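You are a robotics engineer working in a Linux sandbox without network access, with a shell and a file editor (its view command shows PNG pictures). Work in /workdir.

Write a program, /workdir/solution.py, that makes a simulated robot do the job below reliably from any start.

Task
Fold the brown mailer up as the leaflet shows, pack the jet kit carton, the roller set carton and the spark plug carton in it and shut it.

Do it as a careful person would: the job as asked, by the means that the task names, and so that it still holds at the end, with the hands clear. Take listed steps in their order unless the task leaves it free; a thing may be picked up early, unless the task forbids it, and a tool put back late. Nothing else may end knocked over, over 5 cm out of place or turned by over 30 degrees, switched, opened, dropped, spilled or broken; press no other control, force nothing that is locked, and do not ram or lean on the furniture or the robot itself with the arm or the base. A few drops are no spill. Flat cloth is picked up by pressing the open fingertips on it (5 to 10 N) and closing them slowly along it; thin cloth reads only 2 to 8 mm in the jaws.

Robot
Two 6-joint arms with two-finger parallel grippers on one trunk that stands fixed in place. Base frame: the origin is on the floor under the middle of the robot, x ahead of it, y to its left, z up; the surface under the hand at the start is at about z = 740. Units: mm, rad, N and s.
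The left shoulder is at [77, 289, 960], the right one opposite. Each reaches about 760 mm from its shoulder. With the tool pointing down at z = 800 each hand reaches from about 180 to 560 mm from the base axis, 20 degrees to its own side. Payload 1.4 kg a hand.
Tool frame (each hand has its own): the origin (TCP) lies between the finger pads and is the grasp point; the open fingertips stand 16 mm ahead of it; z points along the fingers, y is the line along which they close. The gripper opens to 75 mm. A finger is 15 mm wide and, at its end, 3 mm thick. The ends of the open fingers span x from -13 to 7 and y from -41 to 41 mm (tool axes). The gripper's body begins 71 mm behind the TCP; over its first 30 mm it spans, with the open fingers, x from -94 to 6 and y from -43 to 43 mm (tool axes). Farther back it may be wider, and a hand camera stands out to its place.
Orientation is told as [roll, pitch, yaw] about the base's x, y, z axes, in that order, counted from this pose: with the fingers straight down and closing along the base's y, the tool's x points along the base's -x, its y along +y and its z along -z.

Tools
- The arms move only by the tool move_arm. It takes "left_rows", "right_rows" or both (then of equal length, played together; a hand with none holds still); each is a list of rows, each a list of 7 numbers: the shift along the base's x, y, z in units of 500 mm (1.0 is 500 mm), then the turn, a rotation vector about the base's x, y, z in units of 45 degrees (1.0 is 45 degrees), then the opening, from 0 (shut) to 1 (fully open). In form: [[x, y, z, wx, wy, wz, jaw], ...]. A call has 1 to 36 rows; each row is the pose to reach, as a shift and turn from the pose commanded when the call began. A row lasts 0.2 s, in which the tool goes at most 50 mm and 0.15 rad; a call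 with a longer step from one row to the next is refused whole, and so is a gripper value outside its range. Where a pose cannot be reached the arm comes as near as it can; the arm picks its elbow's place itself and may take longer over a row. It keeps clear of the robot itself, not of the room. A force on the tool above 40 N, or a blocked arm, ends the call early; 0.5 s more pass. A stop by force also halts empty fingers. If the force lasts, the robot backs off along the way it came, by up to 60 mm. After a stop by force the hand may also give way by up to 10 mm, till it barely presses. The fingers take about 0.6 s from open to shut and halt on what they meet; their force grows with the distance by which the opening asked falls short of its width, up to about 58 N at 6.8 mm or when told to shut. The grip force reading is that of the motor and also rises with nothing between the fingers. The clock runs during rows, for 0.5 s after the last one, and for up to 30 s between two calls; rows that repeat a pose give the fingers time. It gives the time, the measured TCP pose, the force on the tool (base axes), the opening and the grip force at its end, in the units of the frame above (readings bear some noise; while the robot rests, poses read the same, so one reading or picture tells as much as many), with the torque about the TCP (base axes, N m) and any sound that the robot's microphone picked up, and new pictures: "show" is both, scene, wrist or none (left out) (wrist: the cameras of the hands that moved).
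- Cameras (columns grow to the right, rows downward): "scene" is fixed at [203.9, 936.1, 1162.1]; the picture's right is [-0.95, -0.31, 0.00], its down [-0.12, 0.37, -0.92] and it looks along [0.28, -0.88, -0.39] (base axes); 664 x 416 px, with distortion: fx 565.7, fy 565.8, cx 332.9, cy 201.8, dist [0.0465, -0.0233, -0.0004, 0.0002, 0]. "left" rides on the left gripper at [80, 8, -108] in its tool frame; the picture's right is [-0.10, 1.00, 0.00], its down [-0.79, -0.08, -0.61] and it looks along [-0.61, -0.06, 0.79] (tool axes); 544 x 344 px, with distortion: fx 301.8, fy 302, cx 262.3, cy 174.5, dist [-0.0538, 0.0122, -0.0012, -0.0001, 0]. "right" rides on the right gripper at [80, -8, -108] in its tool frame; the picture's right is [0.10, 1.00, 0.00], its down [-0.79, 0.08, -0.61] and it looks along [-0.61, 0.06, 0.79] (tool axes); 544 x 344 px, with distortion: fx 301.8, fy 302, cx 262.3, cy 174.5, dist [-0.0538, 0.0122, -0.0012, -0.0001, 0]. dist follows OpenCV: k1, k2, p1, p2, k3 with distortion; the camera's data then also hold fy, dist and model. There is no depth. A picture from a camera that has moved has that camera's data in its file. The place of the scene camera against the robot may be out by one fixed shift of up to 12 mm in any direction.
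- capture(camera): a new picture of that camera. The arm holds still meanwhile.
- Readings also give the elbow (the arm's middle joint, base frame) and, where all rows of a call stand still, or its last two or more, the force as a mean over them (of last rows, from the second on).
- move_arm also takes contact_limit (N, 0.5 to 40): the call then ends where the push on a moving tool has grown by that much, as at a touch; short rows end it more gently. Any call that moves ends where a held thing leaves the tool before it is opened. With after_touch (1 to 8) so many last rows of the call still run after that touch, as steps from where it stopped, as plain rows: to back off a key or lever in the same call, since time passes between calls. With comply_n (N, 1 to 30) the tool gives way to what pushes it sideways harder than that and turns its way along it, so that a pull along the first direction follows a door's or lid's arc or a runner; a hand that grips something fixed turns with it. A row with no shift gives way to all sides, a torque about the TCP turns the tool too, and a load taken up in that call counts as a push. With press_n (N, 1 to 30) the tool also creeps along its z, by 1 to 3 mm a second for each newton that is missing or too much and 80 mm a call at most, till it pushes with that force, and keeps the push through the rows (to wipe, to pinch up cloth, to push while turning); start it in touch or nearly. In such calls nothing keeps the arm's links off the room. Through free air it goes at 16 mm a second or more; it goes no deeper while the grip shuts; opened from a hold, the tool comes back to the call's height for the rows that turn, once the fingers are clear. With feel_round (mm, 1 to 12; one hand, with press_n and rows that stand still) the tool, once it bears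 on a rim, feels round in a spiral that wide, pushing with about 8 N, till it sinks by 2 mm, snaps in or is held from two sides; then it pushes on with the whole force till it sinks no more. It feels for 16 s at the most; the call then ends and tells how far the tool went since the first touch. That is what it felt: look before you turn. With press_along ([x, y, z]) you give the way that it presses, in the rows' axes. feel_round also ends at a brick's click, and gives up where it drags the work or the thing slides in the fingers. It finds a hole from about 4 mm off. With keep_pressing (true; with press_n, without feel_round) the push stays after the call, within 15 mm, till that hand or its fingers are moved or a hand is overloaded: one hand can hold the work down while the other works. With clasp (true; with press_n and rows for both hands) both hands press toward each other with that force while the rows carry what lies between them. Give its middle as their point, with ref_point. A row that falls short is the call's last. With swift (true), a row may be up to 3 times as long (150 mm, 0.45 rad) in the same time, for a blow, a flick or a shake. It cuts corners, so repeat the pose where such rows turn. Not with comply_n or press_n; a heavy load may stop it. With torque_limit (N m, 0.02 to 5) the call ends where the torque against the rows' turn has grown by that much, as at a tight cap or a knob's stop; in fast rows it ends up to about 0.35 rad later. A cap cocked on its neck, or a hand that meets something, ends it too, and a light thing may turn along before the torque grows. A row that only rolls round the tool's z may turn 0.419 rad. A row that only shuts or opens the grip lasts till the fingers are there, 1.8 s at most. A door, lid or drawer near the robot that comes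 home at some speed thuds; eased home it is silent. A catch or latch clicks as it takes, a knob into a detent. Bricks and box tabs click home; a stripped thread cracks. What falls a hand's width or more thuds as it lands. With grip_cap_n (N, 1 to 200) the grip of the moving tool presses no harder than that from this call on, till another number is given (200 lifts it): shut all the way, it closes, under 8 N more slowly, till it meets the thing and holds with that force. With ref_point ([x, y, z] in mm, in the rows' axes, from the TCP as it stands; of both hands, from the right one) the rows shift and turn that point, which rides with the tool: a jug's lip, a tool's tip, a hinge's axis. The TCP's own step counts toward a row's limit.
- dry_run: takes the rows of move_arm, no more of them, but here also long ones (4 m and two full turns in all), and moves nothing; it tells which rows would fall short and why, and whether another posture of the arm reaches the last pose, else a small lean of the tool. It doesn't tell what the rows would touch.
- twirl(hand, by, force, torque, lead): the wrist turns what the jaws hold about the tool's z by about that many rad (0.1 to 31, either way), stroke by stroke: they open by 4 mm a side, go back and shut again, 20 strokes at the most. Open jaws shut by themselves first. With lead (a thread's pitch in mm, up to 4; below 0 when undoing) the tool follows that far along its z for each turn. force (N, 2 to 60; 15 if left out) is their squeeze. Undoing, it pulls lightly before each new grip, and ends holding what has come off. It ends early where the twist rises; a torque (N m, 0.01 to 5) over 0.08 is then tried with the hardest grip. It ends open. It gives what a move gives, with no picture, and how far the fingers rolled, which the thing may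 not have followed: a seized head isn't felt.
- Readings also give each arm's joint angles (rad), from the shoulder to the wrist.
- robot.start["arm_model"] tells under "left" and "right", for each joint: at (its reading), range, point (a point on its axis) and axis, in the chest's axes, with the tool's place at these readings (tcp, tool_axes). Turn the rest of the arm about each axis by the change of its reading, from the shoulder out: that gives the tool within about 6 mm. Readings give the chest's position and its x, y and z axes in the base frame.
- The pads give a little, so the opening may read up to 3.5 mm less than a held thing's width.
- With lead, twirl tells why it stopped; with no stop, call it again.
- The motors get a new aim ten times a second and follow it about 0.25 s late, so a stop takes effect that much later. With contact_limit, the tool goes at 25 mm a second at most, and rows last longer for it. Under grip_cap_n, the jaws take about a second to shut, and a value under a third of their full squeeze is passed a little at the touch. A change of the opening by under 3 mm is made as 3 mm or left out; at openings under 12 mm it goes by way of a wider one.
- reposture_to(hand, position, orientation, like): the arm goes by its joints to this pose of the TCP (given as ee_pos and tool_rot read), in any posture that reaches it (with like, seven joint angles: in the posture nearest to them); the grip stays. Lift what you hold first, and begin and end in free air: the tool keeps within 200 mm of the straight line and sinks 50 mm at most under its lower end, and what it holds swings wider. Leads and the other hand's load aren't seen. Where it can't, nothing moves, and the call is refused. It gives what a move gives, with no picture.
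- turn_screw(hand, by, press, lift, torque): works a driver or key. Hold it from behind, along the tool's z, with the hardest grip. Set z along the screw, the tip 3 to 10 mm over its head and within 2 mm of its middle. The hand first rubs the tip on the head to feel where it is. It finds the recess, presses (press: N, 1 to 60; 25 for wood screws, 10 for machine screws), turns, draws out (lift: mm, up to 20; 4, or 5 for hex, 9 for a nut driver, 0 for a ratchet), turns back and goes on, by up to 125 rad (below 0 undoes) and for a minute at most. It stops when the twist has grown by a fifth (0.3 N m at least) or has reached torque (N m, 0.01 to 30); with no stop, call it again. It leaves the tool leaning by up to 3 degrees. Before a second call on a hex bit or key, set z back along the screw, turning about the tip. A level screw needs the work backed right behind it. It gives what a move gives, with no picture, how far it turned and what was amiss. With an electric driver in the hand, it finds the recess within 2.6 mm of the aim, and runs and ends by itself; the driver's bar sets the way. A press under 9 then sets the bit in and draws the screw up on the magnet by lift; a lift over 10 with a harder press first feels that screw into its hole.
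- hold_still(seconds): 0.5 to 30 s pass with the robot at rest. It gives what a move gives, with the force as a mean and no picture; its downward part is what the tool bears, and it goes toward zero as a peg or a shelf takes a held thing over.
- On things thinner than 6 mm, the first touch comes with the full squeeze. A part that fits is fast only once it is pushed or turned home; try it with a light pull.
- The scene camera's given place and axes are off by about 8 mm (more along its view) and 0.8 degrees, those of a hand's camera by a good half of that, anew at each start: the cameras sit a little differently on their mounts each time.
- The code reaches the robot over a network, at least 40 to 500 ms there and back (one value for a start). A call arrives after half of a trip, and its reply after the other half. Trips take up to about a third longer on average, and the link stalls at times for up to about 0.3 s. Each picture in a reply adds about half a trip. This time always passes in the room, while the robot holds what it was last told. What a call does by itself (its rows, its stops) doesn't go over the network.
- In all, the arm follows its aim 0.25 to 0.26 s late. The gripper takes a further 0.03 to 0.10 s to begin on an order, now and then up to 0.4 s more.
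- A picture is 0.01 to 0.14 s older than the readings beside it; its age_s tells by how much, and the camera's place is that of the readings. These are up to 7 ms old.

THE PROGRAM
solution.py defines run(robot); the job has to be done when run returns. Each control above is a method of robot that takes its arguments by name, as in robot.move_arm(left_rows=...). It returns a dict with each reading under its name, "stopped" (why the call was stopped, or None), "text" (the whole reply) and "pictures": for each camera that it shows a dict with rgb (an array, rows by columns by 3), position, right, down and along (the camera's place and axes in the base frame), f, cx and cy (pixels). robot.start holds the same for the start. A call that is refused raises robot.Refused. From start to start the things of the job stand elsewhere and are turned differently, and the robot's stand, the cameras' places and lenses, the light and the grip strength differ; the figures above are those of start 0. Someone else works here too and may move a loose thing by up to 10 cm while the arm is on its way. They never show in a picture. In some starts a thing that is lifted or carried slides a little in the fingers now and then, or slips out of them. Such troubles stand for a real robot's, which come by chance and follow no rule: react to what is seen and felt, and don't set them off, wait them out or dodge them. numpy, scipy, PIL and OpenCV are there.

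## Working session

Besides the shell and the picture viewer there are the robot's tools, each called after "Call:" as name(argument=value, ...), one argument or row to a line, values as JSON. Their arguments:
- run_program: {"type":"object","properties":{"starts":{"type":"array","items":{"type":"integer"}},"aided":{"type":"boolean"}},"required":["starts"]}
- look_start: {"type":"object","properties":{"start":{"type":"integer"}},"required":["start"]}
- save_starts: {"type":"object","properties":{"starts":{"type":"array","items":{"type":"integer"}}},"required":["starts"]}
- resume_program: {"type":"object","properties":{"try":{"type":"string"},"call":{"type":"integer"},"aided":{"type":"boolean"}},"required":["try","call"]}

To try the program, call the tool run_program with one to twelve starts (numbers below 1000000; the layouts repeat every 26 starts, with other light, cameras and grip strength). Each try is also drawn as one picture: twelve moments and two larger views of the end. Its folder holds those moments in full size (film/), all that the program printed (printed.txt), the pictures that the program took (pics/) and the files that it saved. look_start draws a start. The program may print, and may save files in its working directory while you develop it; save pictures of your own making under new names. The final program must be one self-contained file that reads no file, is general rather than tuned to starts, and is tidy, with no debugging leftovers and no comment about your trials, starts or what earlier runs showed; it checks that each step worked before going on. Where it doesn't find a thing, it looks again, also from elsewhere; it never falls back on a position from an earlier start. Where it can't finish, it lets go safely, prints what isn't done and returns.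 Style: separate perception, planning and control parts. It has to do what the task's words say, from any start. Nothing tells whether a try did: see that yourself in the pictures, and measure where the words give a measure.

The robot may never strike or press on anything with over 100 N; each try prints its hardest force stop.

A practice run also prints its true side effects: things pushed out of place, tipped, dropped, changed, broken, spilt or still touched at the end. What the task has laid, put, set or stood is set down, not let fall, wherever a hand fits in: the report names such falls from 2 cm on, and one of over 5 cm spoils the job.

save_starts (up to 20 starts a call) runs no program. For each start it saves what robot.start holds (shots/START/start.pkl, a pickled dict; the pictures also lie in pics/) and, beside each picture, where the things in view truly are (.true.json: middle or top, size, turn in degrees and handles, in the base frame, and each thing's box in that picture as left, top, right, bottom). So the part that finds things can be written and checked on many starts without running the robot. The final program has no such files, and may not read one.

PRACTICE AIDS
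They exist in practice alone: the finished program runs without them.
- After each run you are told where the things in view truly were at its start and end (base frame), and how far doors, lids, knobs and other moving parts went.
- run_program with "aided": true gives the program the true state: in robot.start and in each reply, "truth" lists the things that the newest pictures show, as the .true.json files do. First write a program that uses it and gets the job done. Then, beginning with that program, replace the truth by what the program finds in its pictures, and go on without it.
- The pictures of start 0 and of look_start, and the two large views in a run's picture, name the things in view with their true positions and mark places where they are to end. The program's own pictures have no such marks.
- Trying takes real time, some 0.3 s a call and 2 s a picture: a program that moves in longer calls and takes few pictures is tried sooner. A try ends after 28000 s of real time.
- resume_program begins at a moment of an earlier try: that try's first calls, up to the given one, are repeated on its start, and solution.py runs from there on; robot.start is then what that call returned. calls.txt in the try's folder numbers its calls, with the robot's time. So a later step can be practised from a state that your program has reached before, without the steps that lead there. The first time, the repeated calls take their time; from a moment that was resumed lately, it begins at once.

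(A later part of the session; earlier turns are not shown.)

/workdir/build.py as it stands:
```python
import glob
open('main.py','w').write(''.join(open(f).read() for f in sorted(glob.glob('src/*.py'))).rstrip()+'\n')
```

```bash
cd /workdir && ls && wc -l src/* && cat ev.py && cat src/40_fit.py
```

```text
__pycache__
build.py
cal.py
det.py
dev.py
ed.py
ev.py
film.py
geo.py
harness.py
jumps.py
main.py
mock.py
mockall.sh
mv.py
pics
pk.py
plot.py
runs
shots
solution.py
src
start0
steps.py
t1.py
t10.py
t11.py
t12.py
t2.py
t3.py
t4.py
t5.py
t6.py
t7.py
t8.py
t9.py
tab.py
tmp
tools.py
vis.py
vw.py
x.py
   114 src/10_head.py
   174 src/20_arm.py
    96 src/25_things.py
   211 src/30_view.py
   152 src/35_table.py
   180 src/40_fit.py
   209 src/50_plan.py
   242 src/60_control.py
   159 src/70_look.py
   334 src/80_walls.py
   268 src/85_pack.py
   161 src/90_job.py
  2300 total
"""python3 ev.py RUNPREFIX.. : estimator errors on recorded looks"""
from tools import *
import harness as H, time
from multiprocessing import Pool
del print
def load(r):
    L=log(r); V={v.d['call']:v for v in views(r)}; out=[]
    S=pickle.load(open(f'runs/{r}/states.pkl','rb'))
    for i,k in enumerate(L['looks']):
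        W=[V[c].register(L['arms'],L['scene']) for c in k['calls']]
        if len(W)==3 and W[1].camera=='scene': W=W[:2]
        out.append((i,k,W))
    return out
def vecof(m): return np.r_[m.pose,m.tilt,list(m.angle.values())[1:]]
NM=['x','y','yaw','tilt']+[H.SHORT[n] for n in list(PANELS)[1:]]
def one(r):
    R=[]
    for i,k,W in load(r):
        t=time.time(); f=MailerFit(W,k['prior'],k['moved']); s,a=f.solve(f.expected) if not hasattr(f,'best') else f.best()
        R.append((r,i,[H.SHORT.get(n,n) for n in k['moved']][:3],s-vecof(k['true']),a,time.time()-t))
    return R
def overlay(W,s,f):
    ims=[]
    for e in f.evidence:
        im=e.view.rgb.copy(); im[e.view.hidden>0]//=2; m=e.match(*f.frames(s),2)
        for p,st,o in zip(m.pixels,m.strength,m.outline): im[int(round(p[1])):,int(round(p[0])):][:2,:2]=((0,255,0) if o else (0,255,255)) if st>.3 else ((255,0,0) if o else (255,0,255))
        ims.append(im[:344,60*(e.view.camera=='scene'):][:,:544])
    return ims+[0*ims[0]]*(3-len(ims))
if __name__=='__main__':
    with Pool(2) as P: R=sum(P.map(one,[r for p in sys.argv[1:] for r in runs(p) if 'looks' in log(r)]),[])
    E=np.array([x[3] for x in R]); print(len(R),'looks; time %.1f max %.1f; agree'%(np.mean([x[5] for x in R]),max(x[5] for x in R)),np.percentile([x[4] for x in R],(0,5,50)).round(2).tolist())
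    print(*['%s %+.1f/%.1f'%(n,m,s) for n,m,s in zip(NM,np.median(E,0),np.percentile(np.abs(E),95,0))])
    lim=np.array([4,4,1.5,2.5,4,2.5,4,5]+[7,7,5,12,12,7]*2)
    B=[x for x in R if (np.abs(x[3])>lim).any() or x[4]<.6]; print(len(B),'bad')
    for r,i,mv,e,a,t in B[:22]: print(r[:3]+r[9:],i,*mv,'a%.2f'%a,*['%s%+.0f'%(n,d) for n,d,l in zip(NM,e,lim) if abs(d)>l])
def inside(polygon, point):
    return cv2.pointPolygonTest(polygon.astype(np.float32), tuple(map(float, point)), False) >= 0


def edge_samples():
    """Points along all cuts and creases: their panel, flat place and outward way, and which lie on cuts."""
    rows = []
    for index, panel in enumerate(PANELS.values()):
        for point, outward in zip(*border_samples(panel.shape, 6.0)):
            beyond = [name for name, other in PANELS.items() if inside(other.shape, point + outward)]
            if inside(OUTLINE, point - 2 * outward) and beyond in ([], [panel.parent]):
                rows.append((index, vec(*point, CARD / 2), vec(*outward, 0), not beyond))
    return tuple(map(np.array, zip(*rows)))


EDGE_PANELS, EDGE_POINTS, EDGE_OUTWARD, EDGE_IS_CUT = edge_samples()
PANEL_SIDES = np.array([np.resize(ConvexHull(panel.shape).equations, (8, 3)) for panel in PANELS.values()], np.float32)
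PANEL_CORNERS = np.array([at_height(panel.shape.take(range(8), 0, mode="clip"), CARD / 2) for panel in PANELS.values()])


def first_hits(eye, rays, turns, shifts):
    """How far rays go before they meet a panel."""
    origin = np.einsum("pi,pij->pj", eye - shifts, turns)[..., None].astype(np.float32)
    local = (turns.transpose(0, 2, 1) @ rays.T).astype(np.float32)
    reach = (CARD / 2 - origin[:, 2]) / (local[:, 2] + 1e-9)
    beyond = PANEL_SIDES[..., :2] @ (origin[:, :2] + reach[:, None] * local[:, :2]) + PANEL_SIDES[..., 2:]
    return np.where((beyond.max(1) < 0) & (reach > 0), reach, np.inf).min(0)


Matches = namedtuple("Matches", "samples pixels across shift strength outline")


class CardEvidence:
    """What one view shows of the card: where it is brown, where the brown ends and where dark lines run."""

    def __init__(self, view):
        self.view = view
        colour = view.log_colour(1.0)
        warmth, redness = colour[..., 0] - colour[..., 2], colour[..., 0] - colour[..., 1]
        brown = np.clip(np.minimum(warmth / 0.3, (redness + 0.03) / 0.14), 0, 1) * (warmth < 0.3 + 2.5 * redness)
        votes = (2 * brown - 1.1) * (view.hidden == 0) * (np.abs(warmth - 0.2) < 0.5) * (redness > -0.25)
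        self.votes = cv2.resize(votes, None, fx=0.5, fy=0.5, interpolation=cv2.INTER_AREA)
        self.slope = np.dstack(np.gradient(warmth + redness)[::-1])
        down, right = np.gradient(view.log_colour(1.1).mean(2))
        self.bend = np.dstack([np.gradient(right, axis=1), 2 * np.gradient(right, axis=0), np.gradient(down, axis=0)])

    def overlap(self, polygons):
        """Brown minus other pixels under the polygons."""
        mask = np.zeros(self.votes.shape, np.uint8)
        pixels = np.round(8 * np.clip(self.view.project(polygons)[0], -2000, 2000) - 4).astype(np.int32)
        for polygon in pixels:
            cv2.fillConvexPoly(mask, polygon, 1, shift=4)
        return 4 * float(self.votes[mask > 0].sum())

    def match(self, turns, shifts, reach):
        """Looks, within reach pixels, for each edge that should be visible."""
        view, turn = self.view, turns[EDGE_PANELS]
        points = np.einsum("nij,nj->ni", turn, EDGE_POINTS) + shifts[EDGE_PANELS]
        outward = np.einsum("nij,nj->ni", turn, EDGE_OUTWARD)
        distance, rays = np.linalg.norm(points - view.eye, axis=1), unit(points - view.eye)
        tangents = np.cross(outward, turn[..., 2])
        aside = unit(np.cross(rays, tangents))
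        aside *= np.where((aside * outward).sum(1) < 0, -1, 1)[:, None]
        pixels, seen, across = image_normals(view, points, tangents, aside)
        k = np.nonzero(seen & (np.abs((rays * tangents).sum(1)) < 0.93))[0]
        k = k[first_hits(view.eye, rays[k], turns, shifts) > distance[k] - 2]
        outline = np.isinf(first_hits(view.eye, unit(rays[k] + 0.012 * aside[k]), turns, shifts))
        bulge = np.where(EDGE_IS_CUT[k], np.abs((aside[k] * turn[k, :, 2]).sum(1)), 1) * outline * CARD / 2
        pixels, across = pixels[k] + across[k] * (bulge * view.focal[0] / distance[k])[:, None], across[k]
        offsets = np.arange(-reach - 1, reach + 1.1)
        probes = pixels[:, None] + offsets[:, None] * across[:, None]
        x, y = across.T
        steps = np.einsum("nki,ni->nk", pick(self.slope, probes), -across) / 0.07
        lines = np.einsum("nki,ni->nk", pick(self.bend, probes), np.c_[x * x, x * y, y * y]) / 0.03
        shift, strength = strongest(np.where(outline[:, None], steps, lines) * (1 - 0.4 * (offsets / offsets[0]) ** 2),
                                    offsets)
        return Matches(k, pixels, across, shift, np.clip(1.5 * strength - 0.5, 0, 1), outline)


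class MailerFit:
    """Fits the mailer's state (pose, tilt and folds) to a few views, starting from what is expected."""

    NAMES = ["pose"] * 3 + ["tilt", *list(PANELS)[1:]]
    RANGES = {"tilt": (0, 36), "wall": (0, 105), "ear": (-36, 130), "lid": (-30, 94), "tuck": (-6, 115),
              "top": (0, 95), "wing": (-6, 125)}

    def __init__(self, views, expected, moved):
        self.evidence = [CardEvidence(view) for view in views]
        self.expected = np.r_[expected.pose, expected.tilt, list(expected.angle.values())[1:]]
        self.moved = [i for name in moved for i, own in enumerate(self.NAMES) if own == name and i >= 3]
        self.spread = np.r_[15, 15, 5, np.full(len(PANELS), 2.0)]
        self.spread[self.moved] = 15

    @staticmethod
    def mailer(state):
        mailer = Mailer(state[:3])
        mailer.tilt = state[3]
        mailer.angle.update(zip(list(PANELS)[1:], state[4:]))
        return mailer

    def frames(self, state):
        return tuple(map(np.array, zip(*self.mailer(state).frames().values())))

    def overlap(self, state):
        turns, shifts = self.frames(state)
        polygons = PANEL_CORNERS @ turns.transpose(0, 2, 1) + shifts[:, None]
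        return sum(evidence.overlap(polygons) for evidence in self.evidence)

    def score(self, state):
        """How well a state explains the brown area and the edges; no edge counts twice."""
        score, frames = self.overlap(state) / 60, self.frames(state)
        for evidence in self.evidence:
            found = evidence.match(*frames, 2)
            cells = (found.pixels + found.shift[:, None] * found.across) // 7 @ [1, 1000]
            _, members, counts = np.unique(cells, return_inverse=True, return_counts=True)
            due = np.where(found.outline, 0.6, np.where(EDGE_IS_CUT[found.samples], 0.35, 0.15))
            score += ((found.strength - due) / counts[members]).sum()
        return score - np.log1p(((state - self.expected) / self.spread) ** 2).sum()

    def slide(self, state, steps):
        """Climbs to the pose at which the mailer covers most of the brown."""
        best = self.overlap(state)
        for step in steps:
            for _ in range(12):
                trials = state + np.pad(np.r_[np.eye(3), -np.eye(3)] * step * [1, 1, 0.4], ((0, 0), (0, len(PANELS))))
                overlaps = [self.overlap(trial) for trial in trials]
                if max(overlaps) <= best:
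                    break
                state, best = trials[np.argmax(overlaps)], max(overlaps)
        return state

    def scan(self, state, index):
        """Tries one fold through its whole range."""
        angles = np.r_[state[index], np.arange(*self.RANGES[self.NAMES[index].split()[-1]], 3.0)]
        trials = np.tile(state, (len(angles), 1))
        trials[:, index] = angles
        if self.NAMES[index] == "tilt" and state[5] < 40:
            trials = np.r_[trials, trials + np.outer(angles - state[5], np.eye(len(state))[5])]
        return max(trials, key=self.score)

    def refine(self, state, reaches):
        """Draws the model's edges onto those seen; each camera may turn a little.  Also gives the agreement."""
        count = len(state)
        prior = np.diag(1 / np.r_[self.spread, np.full(2 * len(self.evidence), 0.8)] ** 2)
        nudges = np.zeros(2 * len(self.evidence))

        def points(at):
            turns, shifts = self.frames(at)
            return np.einsum("nij,nj->ni", turns[EDGE_PANELS], EDGE_POINTS) + shifts[EDGE_PANELS]

        for reach in reaches:
            varied = np.array([points(at) for at in np.r_[[state], state + 0.1 * np.eye(count)]])
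            matches = [evidence.match(*self.frames(state), reach) for evidence in self.evidence]
            rows = []
            for i, (evidence, found) in enumerate(zip(self.evidence, matches)):
                pixels = evidence.view.project(varied[:, found.samples])[0]
                rows.append(np.c_[10 * ((pixels[1:] - pixels[0]) * found.across).sum(2).T,
                                  np.kron(np.eye(len(matches))[i], found.across)])
            jacobian, found = np.vstack(rows), Matches(*map(np.concatenate, zip(*matches)))
            trust = found.strength * np.where(found.outline | EDGE_IS_CUT[found.samples], 1, 0.3)
            change = np.r_[np.zeros(count), nudges]
            for scale in np.maximum(reach * vec(0.6, 0.4, 0.25, 0.25), 0.9):
                miss = found.shift - jacobian @ change
                weights = trust / (2 * scale * (1 + (miss / scale) ** 2 / 2)) ** 2
                change = np.linalg.solve(jacobian.T @ (weights[:, None] * jacobian) + prior,
                                         jacobian.T @ (weights * found.shift)
                                         + prior[:, :count] @ (self.expected - state))
            state, nudges = state + change[:count], change[count:]
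        agreeing = found.outline & (found.strength > 0.3) & (np.abs(miss) < 2)
        return state, agreeing.sum() / (found.outline.sum() + 10)

    def solve(self, start):
        state = self.slide(start, (8, 3))
        for reaches in ((9, 6, 4), (5, 3, 3)):
            for index in self.moved:
                state = self.scan(state, index)
            state, agreement = self.refine(state, reaches)
        return state, agreement
```

```bash
cd /workdir && cat src/25_things.py && cat src/30_view.py
```

```text
def mirrored(half):
    """A polygon from its half with v > 0."""
    half = np.array(half, float)
    return np.vstack([half, half[::-1] * [1, -1]])


CARD = 3.0
REAR = vec(61.5, 0, CARD / 2)  # the middle of the crease between base and back wall
OUTLINE = mirrored([
    (-124.2, 3.9), (-126.4, 7.3), (-129.8, 9.5), (-133.7, 10.3), (-133.7, 100), (-132, 100), (-129.8, 131.8),
    (-116, 156.8), (-68.4, 156.8), (-65, 151.7), (-62.5, 152), (-63, 176.3), (-59, 176.3), (-55.9, 253),
    (-44, 253.2), (-43, 255.3), (-21, 255.3), (-20, 253.1), (20, 253.1), (21, 255.3), (43, 255.3), (44, 253.2),
    (55.9, 253), (59, 176.3), (63, 176.3), (62.5, 152), (65, 151.7), (68.4, 156.8), (116, 156.8), (129.8, 131.8),
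    (132, 100), (137.5, 100), (143.1, 115.4), (154, 129.7), (169, 143.3), (186.8, 155.5), (224.5, 155.5),
    (246.7, 94), (254, 92), (254, 87.7), (301.3, 87.2), (311.1, 83.1), (317.7, 76.3), (320.5, 66.9)])


def footprint(pose):
    return place(pose, at_height(OUTLINE, 0))


Panel = namedtuple("Panel", "parent pivot outward shape")


def mailer_panels():
    """The panels of the flat blank, parents first.  Each hinges at its pivot, across its outward way."""
    panels = {
        "base": Panel(None, (0, 0), (1, 0), mirrored([(-61.5, 103.3), (61.5, 103.3)])),
        "front wall": Panel("base", (-61.5, 0), (-1, 0), mirrored([(-133.7, 100), (-61.5, 100)])),
        "back wall": Panel("base", (61.5, 0), (1, 0), mirrored([(61.5, 100), (134.7, 100)])),
        "lid": Panel("back wall", (134.7, 0), (1, 0), mirrored([(134.7, 92.3), (254.2, 92.3)])),
        "tuck": Panel("lid", (254.2, 0), (1, 0),
                      mirrored([(254.2, 87.5), (301.3, 87.2), (314, 80), (320.5, 66.9)]))}
    ear = np.array([(65, 100), (132, 100), (129.8, 131.8), (116, 156.8), (68.4, 156.8), (65, 151.7)])
    wing = [(137.5, 92.3), (246.7, 92.3), (224.5, 155.5), (186.8, 155.5), (169, 143.3), (154, 129.7),
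            (143.1, 115.4)]
    for side, s in SIGN.items():
        for name, parent, shape in (
                ("front ear", "front wall", ear * [-1, 1]),
                ("back ear", "back wall", ear),
                ("outer wall", "base", [(-63, 103.3), (63, 103.3), (63, 176.3), (-63, 176.3)]),
                ("wall top", side + " outer wall", [(-59, 176.3), (59, 176.3), (59, 183.1), (-59, 183.1)]),
                ("inner wall", side + " wall top", [(-59, 183.1), (59, 183.1), (55.9, 253.5), (-55.9, 253.5)]),
                ("wing", "lid", wing)):
            shape = np.array(shape, float) * [1, s]
            panels[f"{side} {name}"] = Panel(parent, (0, shape[0, 1]), (0, s), shape)
    return panels


PANELS = mailer_panels()
RIMS = {name: border_samples(panel.shape, 20.0)[0] for name, panel in PANELS.items()}


class Mailer:
    """Where the mailer is, how far it tips back about its rear crease, and how far each panel is folded."""

    def __init__(self, pose):
        self.pose = np.array(pose, float)
        self.angle = dict.fromkeys(PANELS, 0.0)
        self.tilt = 0.0

    def frames(self):
        """Per panel, the turn and shift that take its flat coordinates to the base frame."""
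        turn = rot_z(self.pose[2]) @ rot_y(self.tilt)
        frames = {"base": (turn, place(self.pose, REAR) - turn @ REAR)}
        for name, panel in list(PANELS.items())[1:]:
            pivot = vec(*panel.pivot, CARD / 2)
            fold = rot(vec(panel.outward[1], -panel.outward[0], 0) * np.radians(self.angle[name]))
            turn, shift = frames[panel.parent]
            frames[name] = (turn @ fold, shift + turn @ (pivot - fold @ pivot))
        return frames

    def rims(self):
        """Points all round each panel."""
        return np.vstack([at_height(RIMS[name], CARD / 2) @ turn.T + shift
                          for name, (turn, shift) in self.frames().items()])


CartonKind = namedtuple("CartonKind", "size hues saturation slot")
CARTONS = {"jet kit": CartonKind((70, 46, 17), (105, 175), 0.17, 1),
           "roller set": CartonKind((62, 44, 19), (-160, -90), 0.22, -1),
           "spark plug": CartonKind((84, 24, 21), (63, 100), 0.27, 0)}


class Carton(namedtuple("Carton", "name pose size floor")):
    """A carton whose first side runs along the pose's yaw, on a floor that high above the table."""

    def corners(self):
        length, width, height = self.size
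        return place(self.pose, cuboid((-length / 2, length / 2), (-width / 2, width / 2),
                                       (self.floor, self.floor + height)))

    def footprint(self):
        return self.corners()[[0, 2, 6, 4]]


# ======================================================================================================
# Perception
# ======================================================================================================

def nominal_camera(picture):
    axes = np.array([picture["right"], picture["down"], picture["along"]]).T
    return np.array(picture["position"], float), rot(rotvec(axes))


def balanced(rgb, grey_part):
    """A picture without its colour cast, as judged from a part that is mostly grey."""
    colours = np.log(rgb[grey_part].reshape(-1, 3) + 3.0)
    cast = np.median(colours - colours.mean(1, keepdims=True), 0)
    return np.clip(rgb * np.exp(-np.clip(cast, -0.15, 0.15)), 0, 255).round().astype(np.uint8)


class View:
    """A picture and the place of its camera."""

    def __init__(self, camera, reading):
        picture = reading["pictures"][camera]
        self.camera, self.reading = camera, {**reading, "pictures": None}
        self.rgb = balanced(picture["rgb"], np.s_[-40::4, 130:450:4] if camera in HANDS else np.s_[::8, ::8])
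        self.eye, self.axes = nominal_camera(picture)
        self.size = np.array(self.rgb.shape[1::-1])
        self.focal = vec(picture["f"], picture.get("fy", picture["f"]))
        self.centre = vec(picture["cx"], picture["cy"])
        self.distortion = np.array(picture.get("dist", np.zeros(5)), float)
        self.hidden = np.zeros(self.rgb.shape[:2], np.uint8)

    def project(self, points, eye=None, axes=None):
        """Pixels of base-frame points, and whether they lie in the picture."""
        if eye is None:
            eye, axes = self.eye, self.axes
        local = (points - eye) @ axes
        depth = np.maximum(local[..., 2], 5.0)
        x, y = local[..., 0] / depth, local[..., 1] / depth
        k1, k2, p1, p2, _ = self.distortion
        r = np.minimum(x * x + y * y, 2.5)
        scale = 1 + k1 * r + k2 * r * r + 2 * np.clip(p1 * y + p2 * x, -0.01, 0.01)
        pixels = np.stack([x * scale + p2 * r, y * scale + p1 * r], -1) * self.focal + self.centre
        return pixels, (depth > 20) & (pixels > 3).all(-1) & (pixels < self.size - 4).all(-1)

    def on_plane(self, pixels, z):
        """Where the rays through pixels meet the level z."""
        matrix = np.array([[self.focal[0], 0, self.centre[0]], [0, self.focal[1], self.centre[1]], [0, 0, 1]])
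        flat = cv2.undistortPoints(np.array(pixels, float).reshape(-1, 1, 2), matrix, self.distortion)[:, 0]
        rays = at_height(flat, 1) @ self.axes.T
        return self.eye + rays * ((z - self.eye[2]) / np.minimum(rays[:, 2:], -1e-3))

    def log_colour(self, blur):
        return np.log(cv2.GaussianBlur(self.rgb.astype(np.float32), (0, 0), blur) + 10)

    def register(self, arms, scene_camera):
        """Takes the camera's calibrated place, and marks the pixels that the arms cover."""
        arm = arms.get(self.camera)
        self.eye, self.axes = arm.camera(arm.joints(self.reading)) if arm else scene_camera
        self.hidden[:] = 0
        for arm in arms.values():
            position, tool, joints, _ = arm.chain(arm.joints(self.reading))
            pieces = [piece @ tool.T + position for piece in hand_shape(self.reading[arm.name + "_opening"])]
            if arm.name != self.camera:
                pieces += [piece @ tool.T + position for piece in WRIST_SHAPE]
                pieces += [centre + cuboid(*[(-36, 36)] * 3) for link in np.linspace(joints[1:4], joints[2:5], 7)
                           for centre in link]
            for piece in pieces:
                if (unit(piece - self.eye) @ self.axes[:, 2]).min() > 0.15:
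                    hull = cv2.convexHull(self.project(piece)[0].astype(np.int32))
                    cv2.fillConvexPoly(self.hidden, hull, 1)
                    cv2.polylines(self.hidden, [hull], True, 1, 11)
        return self


def pick(image, pixels):
    """Interpolated values of an image at an array of pixels."""
    flat = pixels.reshape(-1, 2).astype(np.float32)
    padded = np.resize(flat, (len(flat) // 256 + 1, 256, 2)) if len(flat) else np.zeros((1, 1, 2), np.float32)
    values = cv2.remap(image, padded, None, cv2.INTER_LINEAR, borderMode=cv2.BORDER_REPLICATE)
    return values.reshape((-1,) + image.shape[2:])[:len(flat)].reshape(pixels.shape[:-1] + image.shape[2:])


def table_grid(centre, reach, cell, z=TABLE):
    steps = np.arange(-reach, reach, cell)
    x, y = np.meshgrid(centre[0] + steps, centre[1] + steps, indexing="ij")
    return np.dstack([x, y, np.full_like(x, z)])


def search_blank(views, centre, reach, yaws, cell):
    """The pose at which the blank's outline best covers the brown pixels, and the area that agrees."""
    half = int(350 / cell)
    grid = table_grid(centre, reach + (half + 1.0) * cell, cell, TABLE + CARD)
    votes = np.zeros(grid.shape[:2], np.float32)
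    for view in views:
        colour = view.log_colour(1.2)
        brown = (colour[..., 0] - colour[..., 2] > 0.24) & (colour[..., 0] - colour[..., 1] > 0.06)
        vote = np.where(brown, 1, -1) * (brown | (colour.max(2) > 4.4)) * (view.hidden == 0)
        pixels, seen = view.project(grid)
        votes += pick(vote.astype(np.float32), pixels) * seen
    best = (None, -np.inf)
    for yaw in yaws:
        inside = np.zeros((2 * half + 1,) * 2, np.uint8)
        corners = OUTLINE @ rot_z(yaw)[:2, :2].T
        cv2.fillPoly(inside, [np.round(corners[:, ::-1] / cell + half).astype(np.int32)], 1)
        template = 2 * inside.astype(np.float32) - cv2.dilate(inside, np.ones((9, 9)))
        _, score, _, (column, row) = cv2.minMaxLoc(cv2.matchTemplate(votes, template, cv2.TM_CCORR))
        if score * cell ** 2 > best[1]:
            best = (vec(*grid[row + half, column + half, :2], yaw), score * cell ** 2)
    return best


def image_normals(view, points, tangents, outward, eye=None, axes=None):
    """Pixels of edge points, whether they are in the picture, and the edges' outward normals there."""
    pixels, seen = view.project(np.stack([points, points + tangents, points + outward]), eye, axes)
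    along = pixels[1] - pixels[0]
    normals = unit(along[:, ::-1] * [1, -1])
    normals *= np.where(((pixels[2] - pixels[0]) * normals).sum(1) < 0, -1, 1)[:, None]
    return pixels[0], seen[0] & (pick(view.hidden, pixels[0]) == 0), normals


def strongest(profiles, offsets):
    """Per row, the interpolated offset and the height of the highest peak (zero if it lies at an end)."""
    rows = np.arange(len(profiles))
    k = np.clip(profiles.argmax(1), 1, profiles.shape[1] - 2)
    before, peak, after = (profiles[rows, k + d] for d in (-1, 0, 1))
    shift = np.clip(0.5 * (before - after) / np.minimum(before - 2 * peak + after, -1e-6), -1, 1)
    return offsets[k] + shift * (offsets[1] - offsets[0]), peak * (peak >= np.maximum(before, after))


Sighting = namedtuple("Sighting", "view eye axes weight count")


def sight_blank(view, pose, reaches):
    """Fits the camera's place in the flat blank's frame to the blank's outline; None if it does not fit."""
    flat, normals = border_samples(OUTLINE, 4.0)
    points, outward = at_height(flat, CARD), at_height(normals, 0)
    warmth = cv2.GaussianBlur(view.rgb[..., 0].astype(np.float32) - view.rgb[..., 2], (0, 0), 0.7)
    eye, axes = first_eye, first_axes = unplace(pose, view.eye), rot_z(-pose[2]) @ view.axes
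    prior = np.diag(1 / vec(30, 30, 30, 0.15, 0.15, 0.15) ** 2)
    nudges = np.diag([1e-2] * 3 + [1e-4] * 3)
    for reach in reaches:
        pixels, seen, across = image_normals(view, points, np.cross(outward, UP), outward, eye, axes)
        offsets = np.arange(-reach - 1.5, reach + 1.51, 0.5)
        profiles = pick(warmth, pixels[:, None] + offsets[:, None] * across[:, None])
        shift, contrast = strongest(profiles[:, :-4] - profiles[:, 4:], offsets[2:-2])
        use = seen & (contrast > 10)
        if use.sum() < 60:
            return None
        edges = pixels + shift[:, None] * across

        def misses(change):
            moved = view.project(points[use], eye + change[:3], rot(change[3:]) @ axes)[0]
            return ((moved - edges[use]) * across[use]).sum(1)

        scale = max(0.35, reach / 5)
        for _ in range(4):
            miss = misses(np.zeros(6))
            jacobian = np.array([(misses(nudge) - miss) / nudge.sum() for nudge in nudges]).T
            weights = 1 / (2 * scale * (1 + (miss / scale) ** 2)) ** 2
            information = jacobian.T @ (weights[:, None] * jacobian)
            pull = prior @ np.r_[eye - first_eye, rotvec(axes @ first_axes.T)]
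            change = -np.linalg.solve(information + prior, jacobian.T @ (weights * miss) + pull)
            eye, axes = eye + change[:3], rot(change[3:]) @ axes
    count = (np.abs(miss) < 1).sum()
    if count < max(60, 0.55 * seen.sum()):
        return None
    spread = 4 * np.linalg.inv(information + prior) + np.diag([0.7 ** 2] * 3 + [0.003 ** 2] * 3)
    return Sighting(view, eye, axes, np.linalg.cholesky(np.linalg.inv(spread)).T, count)


FINGER_APEXES = np.array([(5.0, 39.7, 16.0), (5.0, -39.7, 16.0)])


def sight_fingertips(arm, views):
    """Pairs of an open finger's apex (tool frame) and the ray to it (camera axes), seen against the card."""
    warmth = np.sort([view.rgb[..., 0].astype(np.int16) - view.rgb[..., 2] for view in views], 0)
    warmth = warmth[-3:].mean(0).astype(np.float32)
    found = []
    for apex in FINGER_APEXES:
        patch = table_grid(apex, 12, 0.1, apex[2])
        image = pick(warmth, views[0].project(patch, *arm.mount)[0])
        finger = image < np.percentile(image, 80) / 2
        rows = np.nonzero(finger.sum(1) > 8)[0]
        if len(rows) and 50 < rows[-1] < 190 and len(rows) > rows[-1] - 5 and finger[rows[-20]].sum() < 70:
            seen = vec(patch[rows[-1], 0, 0], patch[rows[-20], finger[rows[-20]], 1].mean(), apex[2])
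            found.append((apex, unit(seen - arm.mount[0]) @ arm.mount[1]))
    return found


def calibrate(arms, rounds, poses, fingertips):
    """Fits both arms' errors and the blank's pose in each round of sightings."""
    count = 2 * len(Arm.TOLERANCES)

    def misses(x):
        rows = [x[:count]]
        for arm, part in zip(arms.values(), np.split(x[:count], 2)):
            arm.adjust(part)
            rows += [np.cross(arm.mount[1] @ ray, apex - arm.mount[0]) / 0.5
                     for apex, ray in fingertips.get(arm.name, [])]
        for sightings, pose in zip(rounds, x[count:].reshape(-1, 3)):
            for sighting in sightings:
                arm = arms[sighting.view.camera]
                eye, axes = arm.camera(arm.joints(sighting.view.reading))
                miss = sighting.weight @ np.r_[unplace(pose, eye) - sighting.eye,
                                               rotvec(rot_z(-pose[2]) @ axes @ sighting.axes.T)]
                rows.append(miss / (1 + miss @ miss / 12) ** 0.25)
        return np.concatenate(rows)

    x = least_squares(misses, np.r_[np.zeros(count), np.ravel(poses)], ftol=1e-4).x
    return list(x[count:].reshape(-1, 3)), np.median(np.abs(misses(x)))
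```

```bash
cd /workdir && sed -i '/^del print$/d' ev.py && python3 build.py && time python3 ev.py 061 2>&1 | tail -40
```

```text
130 looks; time 0.9 max 6.9; agree [0.87, 0.87, 0.93]
x +1.4/2.6 y -0.3/2.0 yaw +0.1/0.3 tilt +0.1/1.0 fw +0.6/2.6 bw +1.1/2.4 l -0.6/2.0 t +0.1/2.2 lfe +0.0/1.8 lbe +0.1/1.5 low +0.5/1.9 lwt -0.4/7.9 liw -0.3/3.5 lw +0.0/1.3 rfe +0.0/1.6 rbe +0.0/1.8 row +1.0/2.8 rwt -0.3/2.8 riw -0.3/1.9 rw -0.1/2.1
21 bad
061104 11 row a0.94 row-25
061104 12 bw a0.93 rbe+7
061104 13 low a0.94 low-26
061104 19 pose tilt fw a0.95 lwt-24 rwt-15
061104 23 l t a0.89 bw+3
061106 11 row a0.96 row-26
061106 13 low a0.94 low-26
061106 17 pose tilt fw a0.90 lwt-12
061106 22 rw l a0.90 bw+3
061106 23 l t a0.91 bw+3
061113 12 row a0.94 row-25
061113 14 low a0.89 low-25
061113 22 rw l a0.89 bw+3
061117 12 row a0.94 row-25
061117 14 low a0.93 low-25
061117 23 l t a0.91 bw+3
061120 13 low a0.94 low-26
061120 25 pose tilt fw a0.91 bw+3 lwt-21 rw+7
061128 0 pose tilt fw a0.87 liw+15
061128 1 pose tilt fw a0.89 liw+13
061128 2 pose tilt fw a0.87 lfe+9 liw+14
real	1m4.555s
user	2m3.857s
sys	0m0.805s
```

```bash
cd /workdir && cat src/70_look.py && cat harness.py && cat tools.py
```

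```text
class Stance:
    """Ways in the mailer's frame, written for a working right hand and mirrored for a working left one."""

    def __init__(self, motion, pose, worker):
        self.motion, self.pose = motion, np.array(pose)
        self.worker, self.holder = worker, OTHER[worker]
        self.mirror = np.diag([1.0, -SIGN[worker], 1.0])
        for hand in motion.hands.values():
            hand.use(FINGERTIP)

    def work_with(self, sideways):
        """Puts the working point beside the middle of the fingertips."""
        self.motion.hands[self.worker].use(self.mirror @ (FINGERTIP + vec(0, sideways, 0)))

    def to_base(self, way):
        turn = rot_z(self.pose[2]) @ self.mirror
        return Way(place(self.pose, self.mirror @ way.at), turn @ way.axes @ self.mirror, way.gap, turn @ way.push)

    def from_base(self, way):
        back = self.mirror @ rot_z(-self.pose[2])
        return Way(self.mirror @ unplace(self.pose, way.at), back @ way.axes @ self.mirror, way.gap, back @ way.push)

    def tip(self, name):
        return self.from_base(self.motion.where(name)).at

    def move(self, work=(), hold=(), step=35.0, **options):
        self.motion.move({self.worker: [self.to_base(way) for way in work],
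                          self.holder: [self.to_base(way) for way in hold]}, step, **options)

    def reach(self, work=None, hold=None, **options):
        ways = {self.worker: work, self.holder: hold}
        self.motion.reach({name: self.to_base(way) for name, way in ways.items() if way}, **options)

    def sweep(self, path, **options):
        self.motion.sweep({self.worker: [self.to_base(way) for way in path]}, **options)

    def follow_holder(self):
        """Allows for the way that the gripping hand has taken the mailer off its place."""
        self.pose[:2] -= self.motion.lag(self.holder)[:2]


# ======================================================================================================
# Skills
# ======================================================================================================

class Scout:
    """Takes the pictures and keeps what they show."""

    def __init__(self, motion):
        self.motion, self.arms, self.world = motion, motion.arms, motion.world
        self.scene_camera = nominal_camera(motion.reading["pictures"]["scene"])
        self.colours, self.fingertips = {}, {}
        self.rounds, self.round_poses = [], []

    def capture(self, camera):
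        return View(camera, self.motion.capture(camera)).register(self.arms, self.scene_camera)

    def park(self):
        self.motion.swing({name: parked(arm) for name, arm in self.arms.items()})

    def views_from(self, eye, target, hands=HANDS):
        """Pictures by the hands from eye toward target (mailer's frame, mirrored for the right hand)."""
        ends = np.array([eye, target], float)
        joints = {name: parked(arm) if name in hands else self.motion.joints(name) for name, arm in self.arms.items()}
        for name in hands:
            eye, target = place(self.world.mailer.pose, ends * [1, SIGN[name], 1])
            other = OTHER[name]
            joints[name] = aim_camera(self.arms[name], self.world, eye, target, (self.arms[other], joints[other]))
        self.motion.swing({name: joints[name] for name in hands})
        return [self.capture(name) for name in hands]

    def survey(self):
        """Finds the flat blank, the cartons and the table."""
        views = [self.capture(camera) for camera in CAMERAS]
        self.park()
        views += [self.capture(camera) for camera in CAMERAS]
        for reach in (450, 650, None):
            pose, area = search_blank(views, (400, 0), 400, np.arange(-180, 180, 4), 8.0)
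            if area > 30000:
                break
            if reach is None:
                raise Trouble("the mailer is nowhere to be seen")
            views += [self.view_of(name, vec(reach, 150 * SIGN[name], TABLE)) for name in HANDS]
            self.park()
        self.world.mailer = Mailer(pose)
        views = self.calibrate(7)
        for eye, target in (((40, 130, 330), (300, 100, 0)), ((-30, 230, 330), (120, 380, 0)),
                            ((-110, 230, 330), (-80, 380, 0))):
            views += self.views_from(eye, target)
        for name in HANDS:
            self.colours[name] = table_colour([view for view in views if view.camera == name], self.world.mailer.pose)
        found = {name: find_carton(views, self.colours, name) for name in CARTONS}
        footprints = [carton.footprint() for carton in found.values() if carton]
        self.world.table = TableMap(views, self.colours, footprints + [footprint(self.world.mailer.pose)])
        self.world.cartons = {name: found[name] or self.search_carton(name) for name in CARTONS}

    def calibrate(self, count):
        """Looks at the flat blank from all sides and calibrates arms and cameras on its outline."""
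        pose, views = self.world.mailer.pose, []
        self.park()
        scene = self.capture("scene")
        for name, arm in self.arms.items():
            for q in calibration_tour(arm, self.arms[OTHER[name]], pose, count):
                with suppress(Trouble):
                    self.motion.swing({name: q})
                views.append(self.capture(name))
        guesses = [search_blank([view], pose, 70, pose[2] + np.arange(-15, 16, 3), 6.0)[0] for view in views]
        for reaches in ((18, 12, 8, 5, 3, 2), (6, 3, 2)):
            sightings = [sight_blank(view, guess, reaches) for view, guess in zip(views, guesses)]
            rounds = self.rounds + [[sighting for sighting in sightings if sighting]]
            poses, self.miss = calibrate(self.arms, rounds, self.round_poses + [pose], self.fingertips)
            pose, guesses = poses[-1], [poses[-1]] * len(views)
            for name, arm in self.arms.items():
                own = [view.register(self.arms, None) for view in views if view.camera == name]
                self.fingertips[name] = max(sight_fingertips(arm, own), self.fingertips.get(name, []), key=len)
        if min(sum(s.view.camera == name for s in rounds[-1]) for name in HANDS) < 3:
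            raise Trouble("the cameras do not see the blank well enough")
        self.rounds, self.round_poses, self.world.mailer.pose = rounds, poses, pose
        self.motion.accept_pose()
        guess = search_blank([scene], pose, 90, pose[2] + np.arange(-6, 7, 3), 6.0)[0]
        sighting = sight_blank(scene, guess, (10, 6, 4, 3, 2))
        if sighting:
            self.scene_camera = place(pose, sighting.eye), rot_z(pose[2]) @ sighting.axes
            self.colours["scene"] = table_colour([scene.register(self.arms, self.scene_camera)], pose)
        return views

    def view_of(self, name, target):
        arm, other = self.arms[name], self.arms[OTHER[name]]
        eye = target - 130 * unit((target - arm.points[0]) * [1, 1, 0]) + 330 * UP
        self.motion.swing({name: aim_camera(arm, self.world, eye, target, (other, parked(other))),
                           other.name: parked(other)})
        return self.capture(name)

    def search_carton(self, name):
        """Looks where a carton was last seen, and then all over the table."""
        targets = [vec(x, side * y, TABLE) for side in (1, -1)
                   for x, y in ((450, 280), (320, 400), (100, 520), (600, 200))]
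        targets = [target for target in targets if self.world.table.read(self.world.table.support, target) > 0]
        if name in self.world.cartons:
            last = self.world.cartons[name].pose
            targets.sort(key=lambda target: np.linalg.norm(target[:2] - last[:2]))
            targets.insert(0, vec(*last[:2], TABLE))
        for target in targets:
            hand = "left" if unplace(self.world.mailer.pose, target)[1] > 0 else "right"
            carton = find_carton([self.view_of(hand, target)], self.colours, name)
            if carton:
                return carton
        raise Trouble(f"the {name} carton is nowhere to be seen")

    def look(self, moved=(), hands=HANDS):
        """Measures the mailer afresh.  Moved names the panels that may be far from where they were."""
        tall = self.world.mailer.angle["back wall"] > 50
        eye, target = ((-170, 190, 370), (10, 30, 90)) if tall else ((-130, 170, 340), (20, 30, 0))
        views = self.views_from(eye, target, hands)
        views += [self.capture(camera) for camera in self.colours if camera not in hands]
        self.measure(views, moved)
        return views


"""dev wrapper: logging of calls, views and truth; aided measuring; resuming"""
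import sys,pickle,time,traceback,resource,os,glob,copy
os.environ['OPENBLAS_NUM_THREADS']='1'
import numpy as np, main as M
np.set_printoptions(precision=1,suppress=True,linewidth=200)
SHORT={n:''.join(w[0] for w in n.split()) for n in M.PANELS}
def say(*a):
    with open('detail.txt','a') as f: print(*a,file=f)
M.print=say
class Spy:
    def __init__(s,robot):
        s.robot=robot; s.start=robot.start; s.Refused=robot.Refused; s.calls=0; s.truth={}; s.last=robot.start; s.note(robot.start)
    def note(s,r):
        for t in r.get('truth') or []: s.truth[t['name'].replace('brown mailer ','').replace('lid wing','wing').replace(' flap','')]=dict(t,call=s.calls)
    def __getattr__(s,n):
        if n.startswith('__'): raise AttributeError(n)
        def f(**k):
            r=getattr(s.robot,n)(**k); s.calls+=1; s.note(r); s.last=r
            for l in r['text'].split('\n'):
                if n=='move_arm' and l and not l.startswith(('left_','right_','chest','time','left joints','right joints')): say(' >',s.calls,where(),l.replace('approached as far as the arm can','')[:150])
            return r
        return f
def where():
    st=[f for f in traceback.extract_stack() if f.filename.endswith('main.py') and f.name not in('play','send','move','swing','reach','sweep','press','unpress')]
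    return f'{st[-1].name}:{st[-1].lineno}' if st else ''
LOG=dict(moves=[]); OPT=dict(aided=False)
def patch(cls,name):
    def deco(f):
        old=getattr(cls,name,None); setattr(cls,name,lambda *a,**k:f(old,*a,**k))
    return deco
def slim(r): return {k:v for k,v in r.items() if k not in('pictures','text','truth','arm_model')}
M.View.__getstate__=lambda s:{k:v for k,v in s.__dict__.items() if not(isinstance(v,np.ndarray) and v.size>1000)}
M.Motion.__getstate__=lambda s:{k:v for k,v in s.__dict__.items() if k not in('robot','reading')}
@patch(M.Motion,'play')
def _(old,s,plans,**k):
    try: old(s,plans,**k)
    finally: LOG['moves'].append(dict(call=s.robot.calls,at=where(),r=slim(s.reading),A={n:t['now'] for n,t in s.robot.truth.items() if 'now' in t and t['call']==s.robot.calls},things={n:t for n,t in s.robot.truth.items() if 'tilt' in t and t['call']==s.robot.calls},goal={h:tuple(s.hands[h].goal) for h in M.HANDS},true={h:tuple(s.where(h)) for h in M.HANDS}))
@patch(M.Scout,'capture')
def _(old,s,cam):
    v=old(s,cam); spy=s.motion.robot; pic=dict(spy.last['pictures'][cam]); pic['rgb']=M.cv2.imencode('.png',pic['rgb'])[1]; v.call=spy.calls
    with open('views.pkl','ab') as f: pickle.dump(dict(call=spy.calls,cam=cam,pic=pic,eye=v.eye,axes=v.axes,r=slim(v.reading),truth=dict(spy.truth),tag=OPT.get('step')),f)
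    return v
def true_mailer(T):
    m=M.Mailer([*T['brown mailer']['centre'][:2],M.wrap(T['brown mailer']['yaw']+90)]); m.tilt=float(T['brown mailer']['tilt']); c=T['brown mailer']['call']
    for n in M.PANELS:
        if n in T: m.angle[n]=T[n]['now']
    N=[n for n in M.PANELS if n in T and T[n]['call']>=c-3]
    def res(x):
        m.pose,m.tilt=x[:3],x[3]; F=m.frames()
        return np.concatenate([F[n][0]@M.vec(*pivot(n),1.5)+F[n][1]-T[n]['pivot'] for n in N]+[(x-x0)*[1,1,1,1]])
    x0=np.r_[m.pose,m.tilt]; res(M.least_squares(res,x0,loss='soft_l1').x); return m
def pivot(n):
    u,v=M.PANELS[n].pivot
    return {'front ear':-98.5,'back ear':98.5,'wing':192}.get(n.split(' ',1)[-1],u),v
def mapped(T,anchor):
    m=true_mailer(T); t,c=anchor; m.pose=np.r_[M.place(c,M.unplace(t,np.r_[m.pose[:2],740]))[:2],m.pose[2]+c[2]-t[2]]; return m
@patch(M.Scout,'calibrate')
def _(old,s,*a):
    r=old(s,*a); T=s.motion.robot.truth
    if T: s.anchor=(true_mailer(T).pose,s.world.mailer.pose.copy())
    say('cal',s.world.mailer.pose,s.anchor[0] if T else '','miss %.2f'%s.miss,[len(x) for x in s.rounds],{h:len(f) for h,f in s.fingertips.items()}); return r
def brief(m): return '(%.0f %.0f %.1f t%.0f) '%(*m.pose,m.tilt)+' '.join('%s%.0f'%(SHORT[n],a) for n,a in m.angle.items() if abs(a)>1.5)
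@patch(M.Scout,'measure')
def _(old,s,views,moved,*a,**k):
    T=s.motion.robot.truth; prior=copy.deepcopy(s.world.mailer); true=mapped(T,s.anchor) if T else None; r=None
    try:
        if OPT['aided']: s.world.mailer=copy.deepcopy(true)
        else: r=old(s,views,moved,*a,**k)
    finally:
        LOG.setdefault('looks',[]).append(dict(calls=[v.call for v in views],prior=prior,moved=moved,true=true,got=copy.deepcopy(s.world.mailer),step=OPT.get('step')))
        say(' look',s.motion.robot.calls,brief(s.world.mailer))
        if true and not OPT['aided']: say('   err',s.world.mailer.pose-true.pose,'t%.0f'%(s.world.mailer.tilt-true.tilt),*['%s%+.0f'%(SHORT[n],s.world.mailer.angle[n]-a) for n,a in true.angle.items() if abs(s.world.mailer.angle[n]-a)>3])
    return r
def drive(robot,aided=False,upto=99,resume=None,after=None,before=None):
    spy=Spy(robot); OPT['aided']=aided; first=0; job=None; i=0; name=''
    try:
        if resume:
            for f in glob.glob(f'/workdir/runs/{resume}*/states.pkl'):
                for st in pickle.load(open(f,'rb')):
                    if abs(st['time']-robot.start['time'])<1.5 and np.abs(np.array(st['pos'])-robot.start['left_ee_pos']).max()<1: found=st
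            job=pickle.loads(found['job']); first=found['next']; spy.calls=found['call']; spy.truth={**found['truth'],**spy.truth}; job.motion.robot=spy; job.motion.reading=robot.start
        else: job=M.Job(spy)
        states=[]; OPT['job']=job
        if before: before(job)
        for i,(name,step) in list(enumerate(job.steps()))[first:upto]:
            OPT['step']=name; say('#',i,name,'call',spy.calls,'t',spy.last.get('time')); job.attempt(step)
            LOG.update(arms=job.scout.arms,scene=job.scout.scene_camera,colours=job.scout.colours)
            states.append(dict(time=job.motion.reading['time'],pos=job.motion.reading['left_ee_pos'],call=spy.calls,next=i+1,truth=dict(spy.truth),job=pickle.dumps(job))); pickle.dump(states,open('states.pkl','wb'))
        if after: after(job)
        elif upto==99: job.scout.park()
        print('ALL DONE')
    except M.Trouble as e: print('TROUBLE',i,name,e); say(traceback.format_exc())
    except Exception: print('ERROR',i,name,traceback.format_exc()[-300:]); say(traceback.format_exc())
    if job: LOG.update(arms=job.scout.arms,scene=job.scout.scene_camera,colours=job.scout.colours)
    pickle.dump(LOG,open('log.pkl','wb'))
    print('t',spy.last.get('time'),'calls',spy.calls,'cpu',round(time.process_time()),'MB',resource.getrusage(0).ru_maxrss//1024)
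import sys,pickle,glob; sys.path.insert(0,'/workdir')
from main import *
import main as M
np.set_printoptions(precision=1,suppress=True,linewidth=200)
def log(run): return pickle.load(open(f'/workdir/runs/{run}/log.pkl','rb'))
def views(run):
    out=[]
    with open(f'/workdir/runs/{run}/views.pkl','rb') as f:
        while True:
            try: d=pickle.load(f)
            except EOFError: return out
            d['pic']['rgb']=cv2.imdecode(d['pic']['rgb'],1)
            if 'r' not in d: d['r']={**{h+'_joint angles':np.insert(d['joints'] if h==d['cam'] else d['q'][h],2,0) for h in HANDS},'left_opening':75,'right_opening':75}
            v=View(d['cam'],dict(d['r'],pictures={d['cam']:d['pic']})); v.d=d; out.append(v)
def runs(p): return [r.split('/')[-1] for r in sorted(glob.glob(f'/workdir/runs/{p}*'))]
def montage(ims,n,f='/workdir/tmp/a.png'):
    h=max(i.shape[0] for i in ims); w=max(i.shape[1] for i in ims); ims=[cv2.copyMakeBorder(i,0,h-i.shape[0],0,w-i.shape[1],0) for i in ims]
    ims+=[0*ims[0]]*(-len(ims)%n); cv2.imwrite(f,np.vstack([np.hstack(ims[i:i+n]) for i in range(0,len(ims),n)])[...,::-1])
def calviews(run):
    L=log(run); return L,[v.register(L['arms'],L['scene']) for v in views(run)]
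Arm.sag=0.0; Arm.drift=np.zeros(3); Arm.drift_limit=0.0
def recal(run):
    """scout of an old run with the present arm model"""
    s=pickle.loads(pickle.load(open(f'/workdir/runs/{run}/states.pkl','rb'))[1]['job']).scout; old=copy.deepcopy(s.arms); s.old=(old,s.round_poses[-1])
    for a in s.arms.values():
        if not hasattr(a,'nominal'): a.mount=a.nominal_mount; a.offset=np.zeros(6); a.nominal=copy.copy(a)
    s.round_poses,s.miss=calibrate(s.arms,s.rounds,s.round_poses,s.fingertips); return s
```

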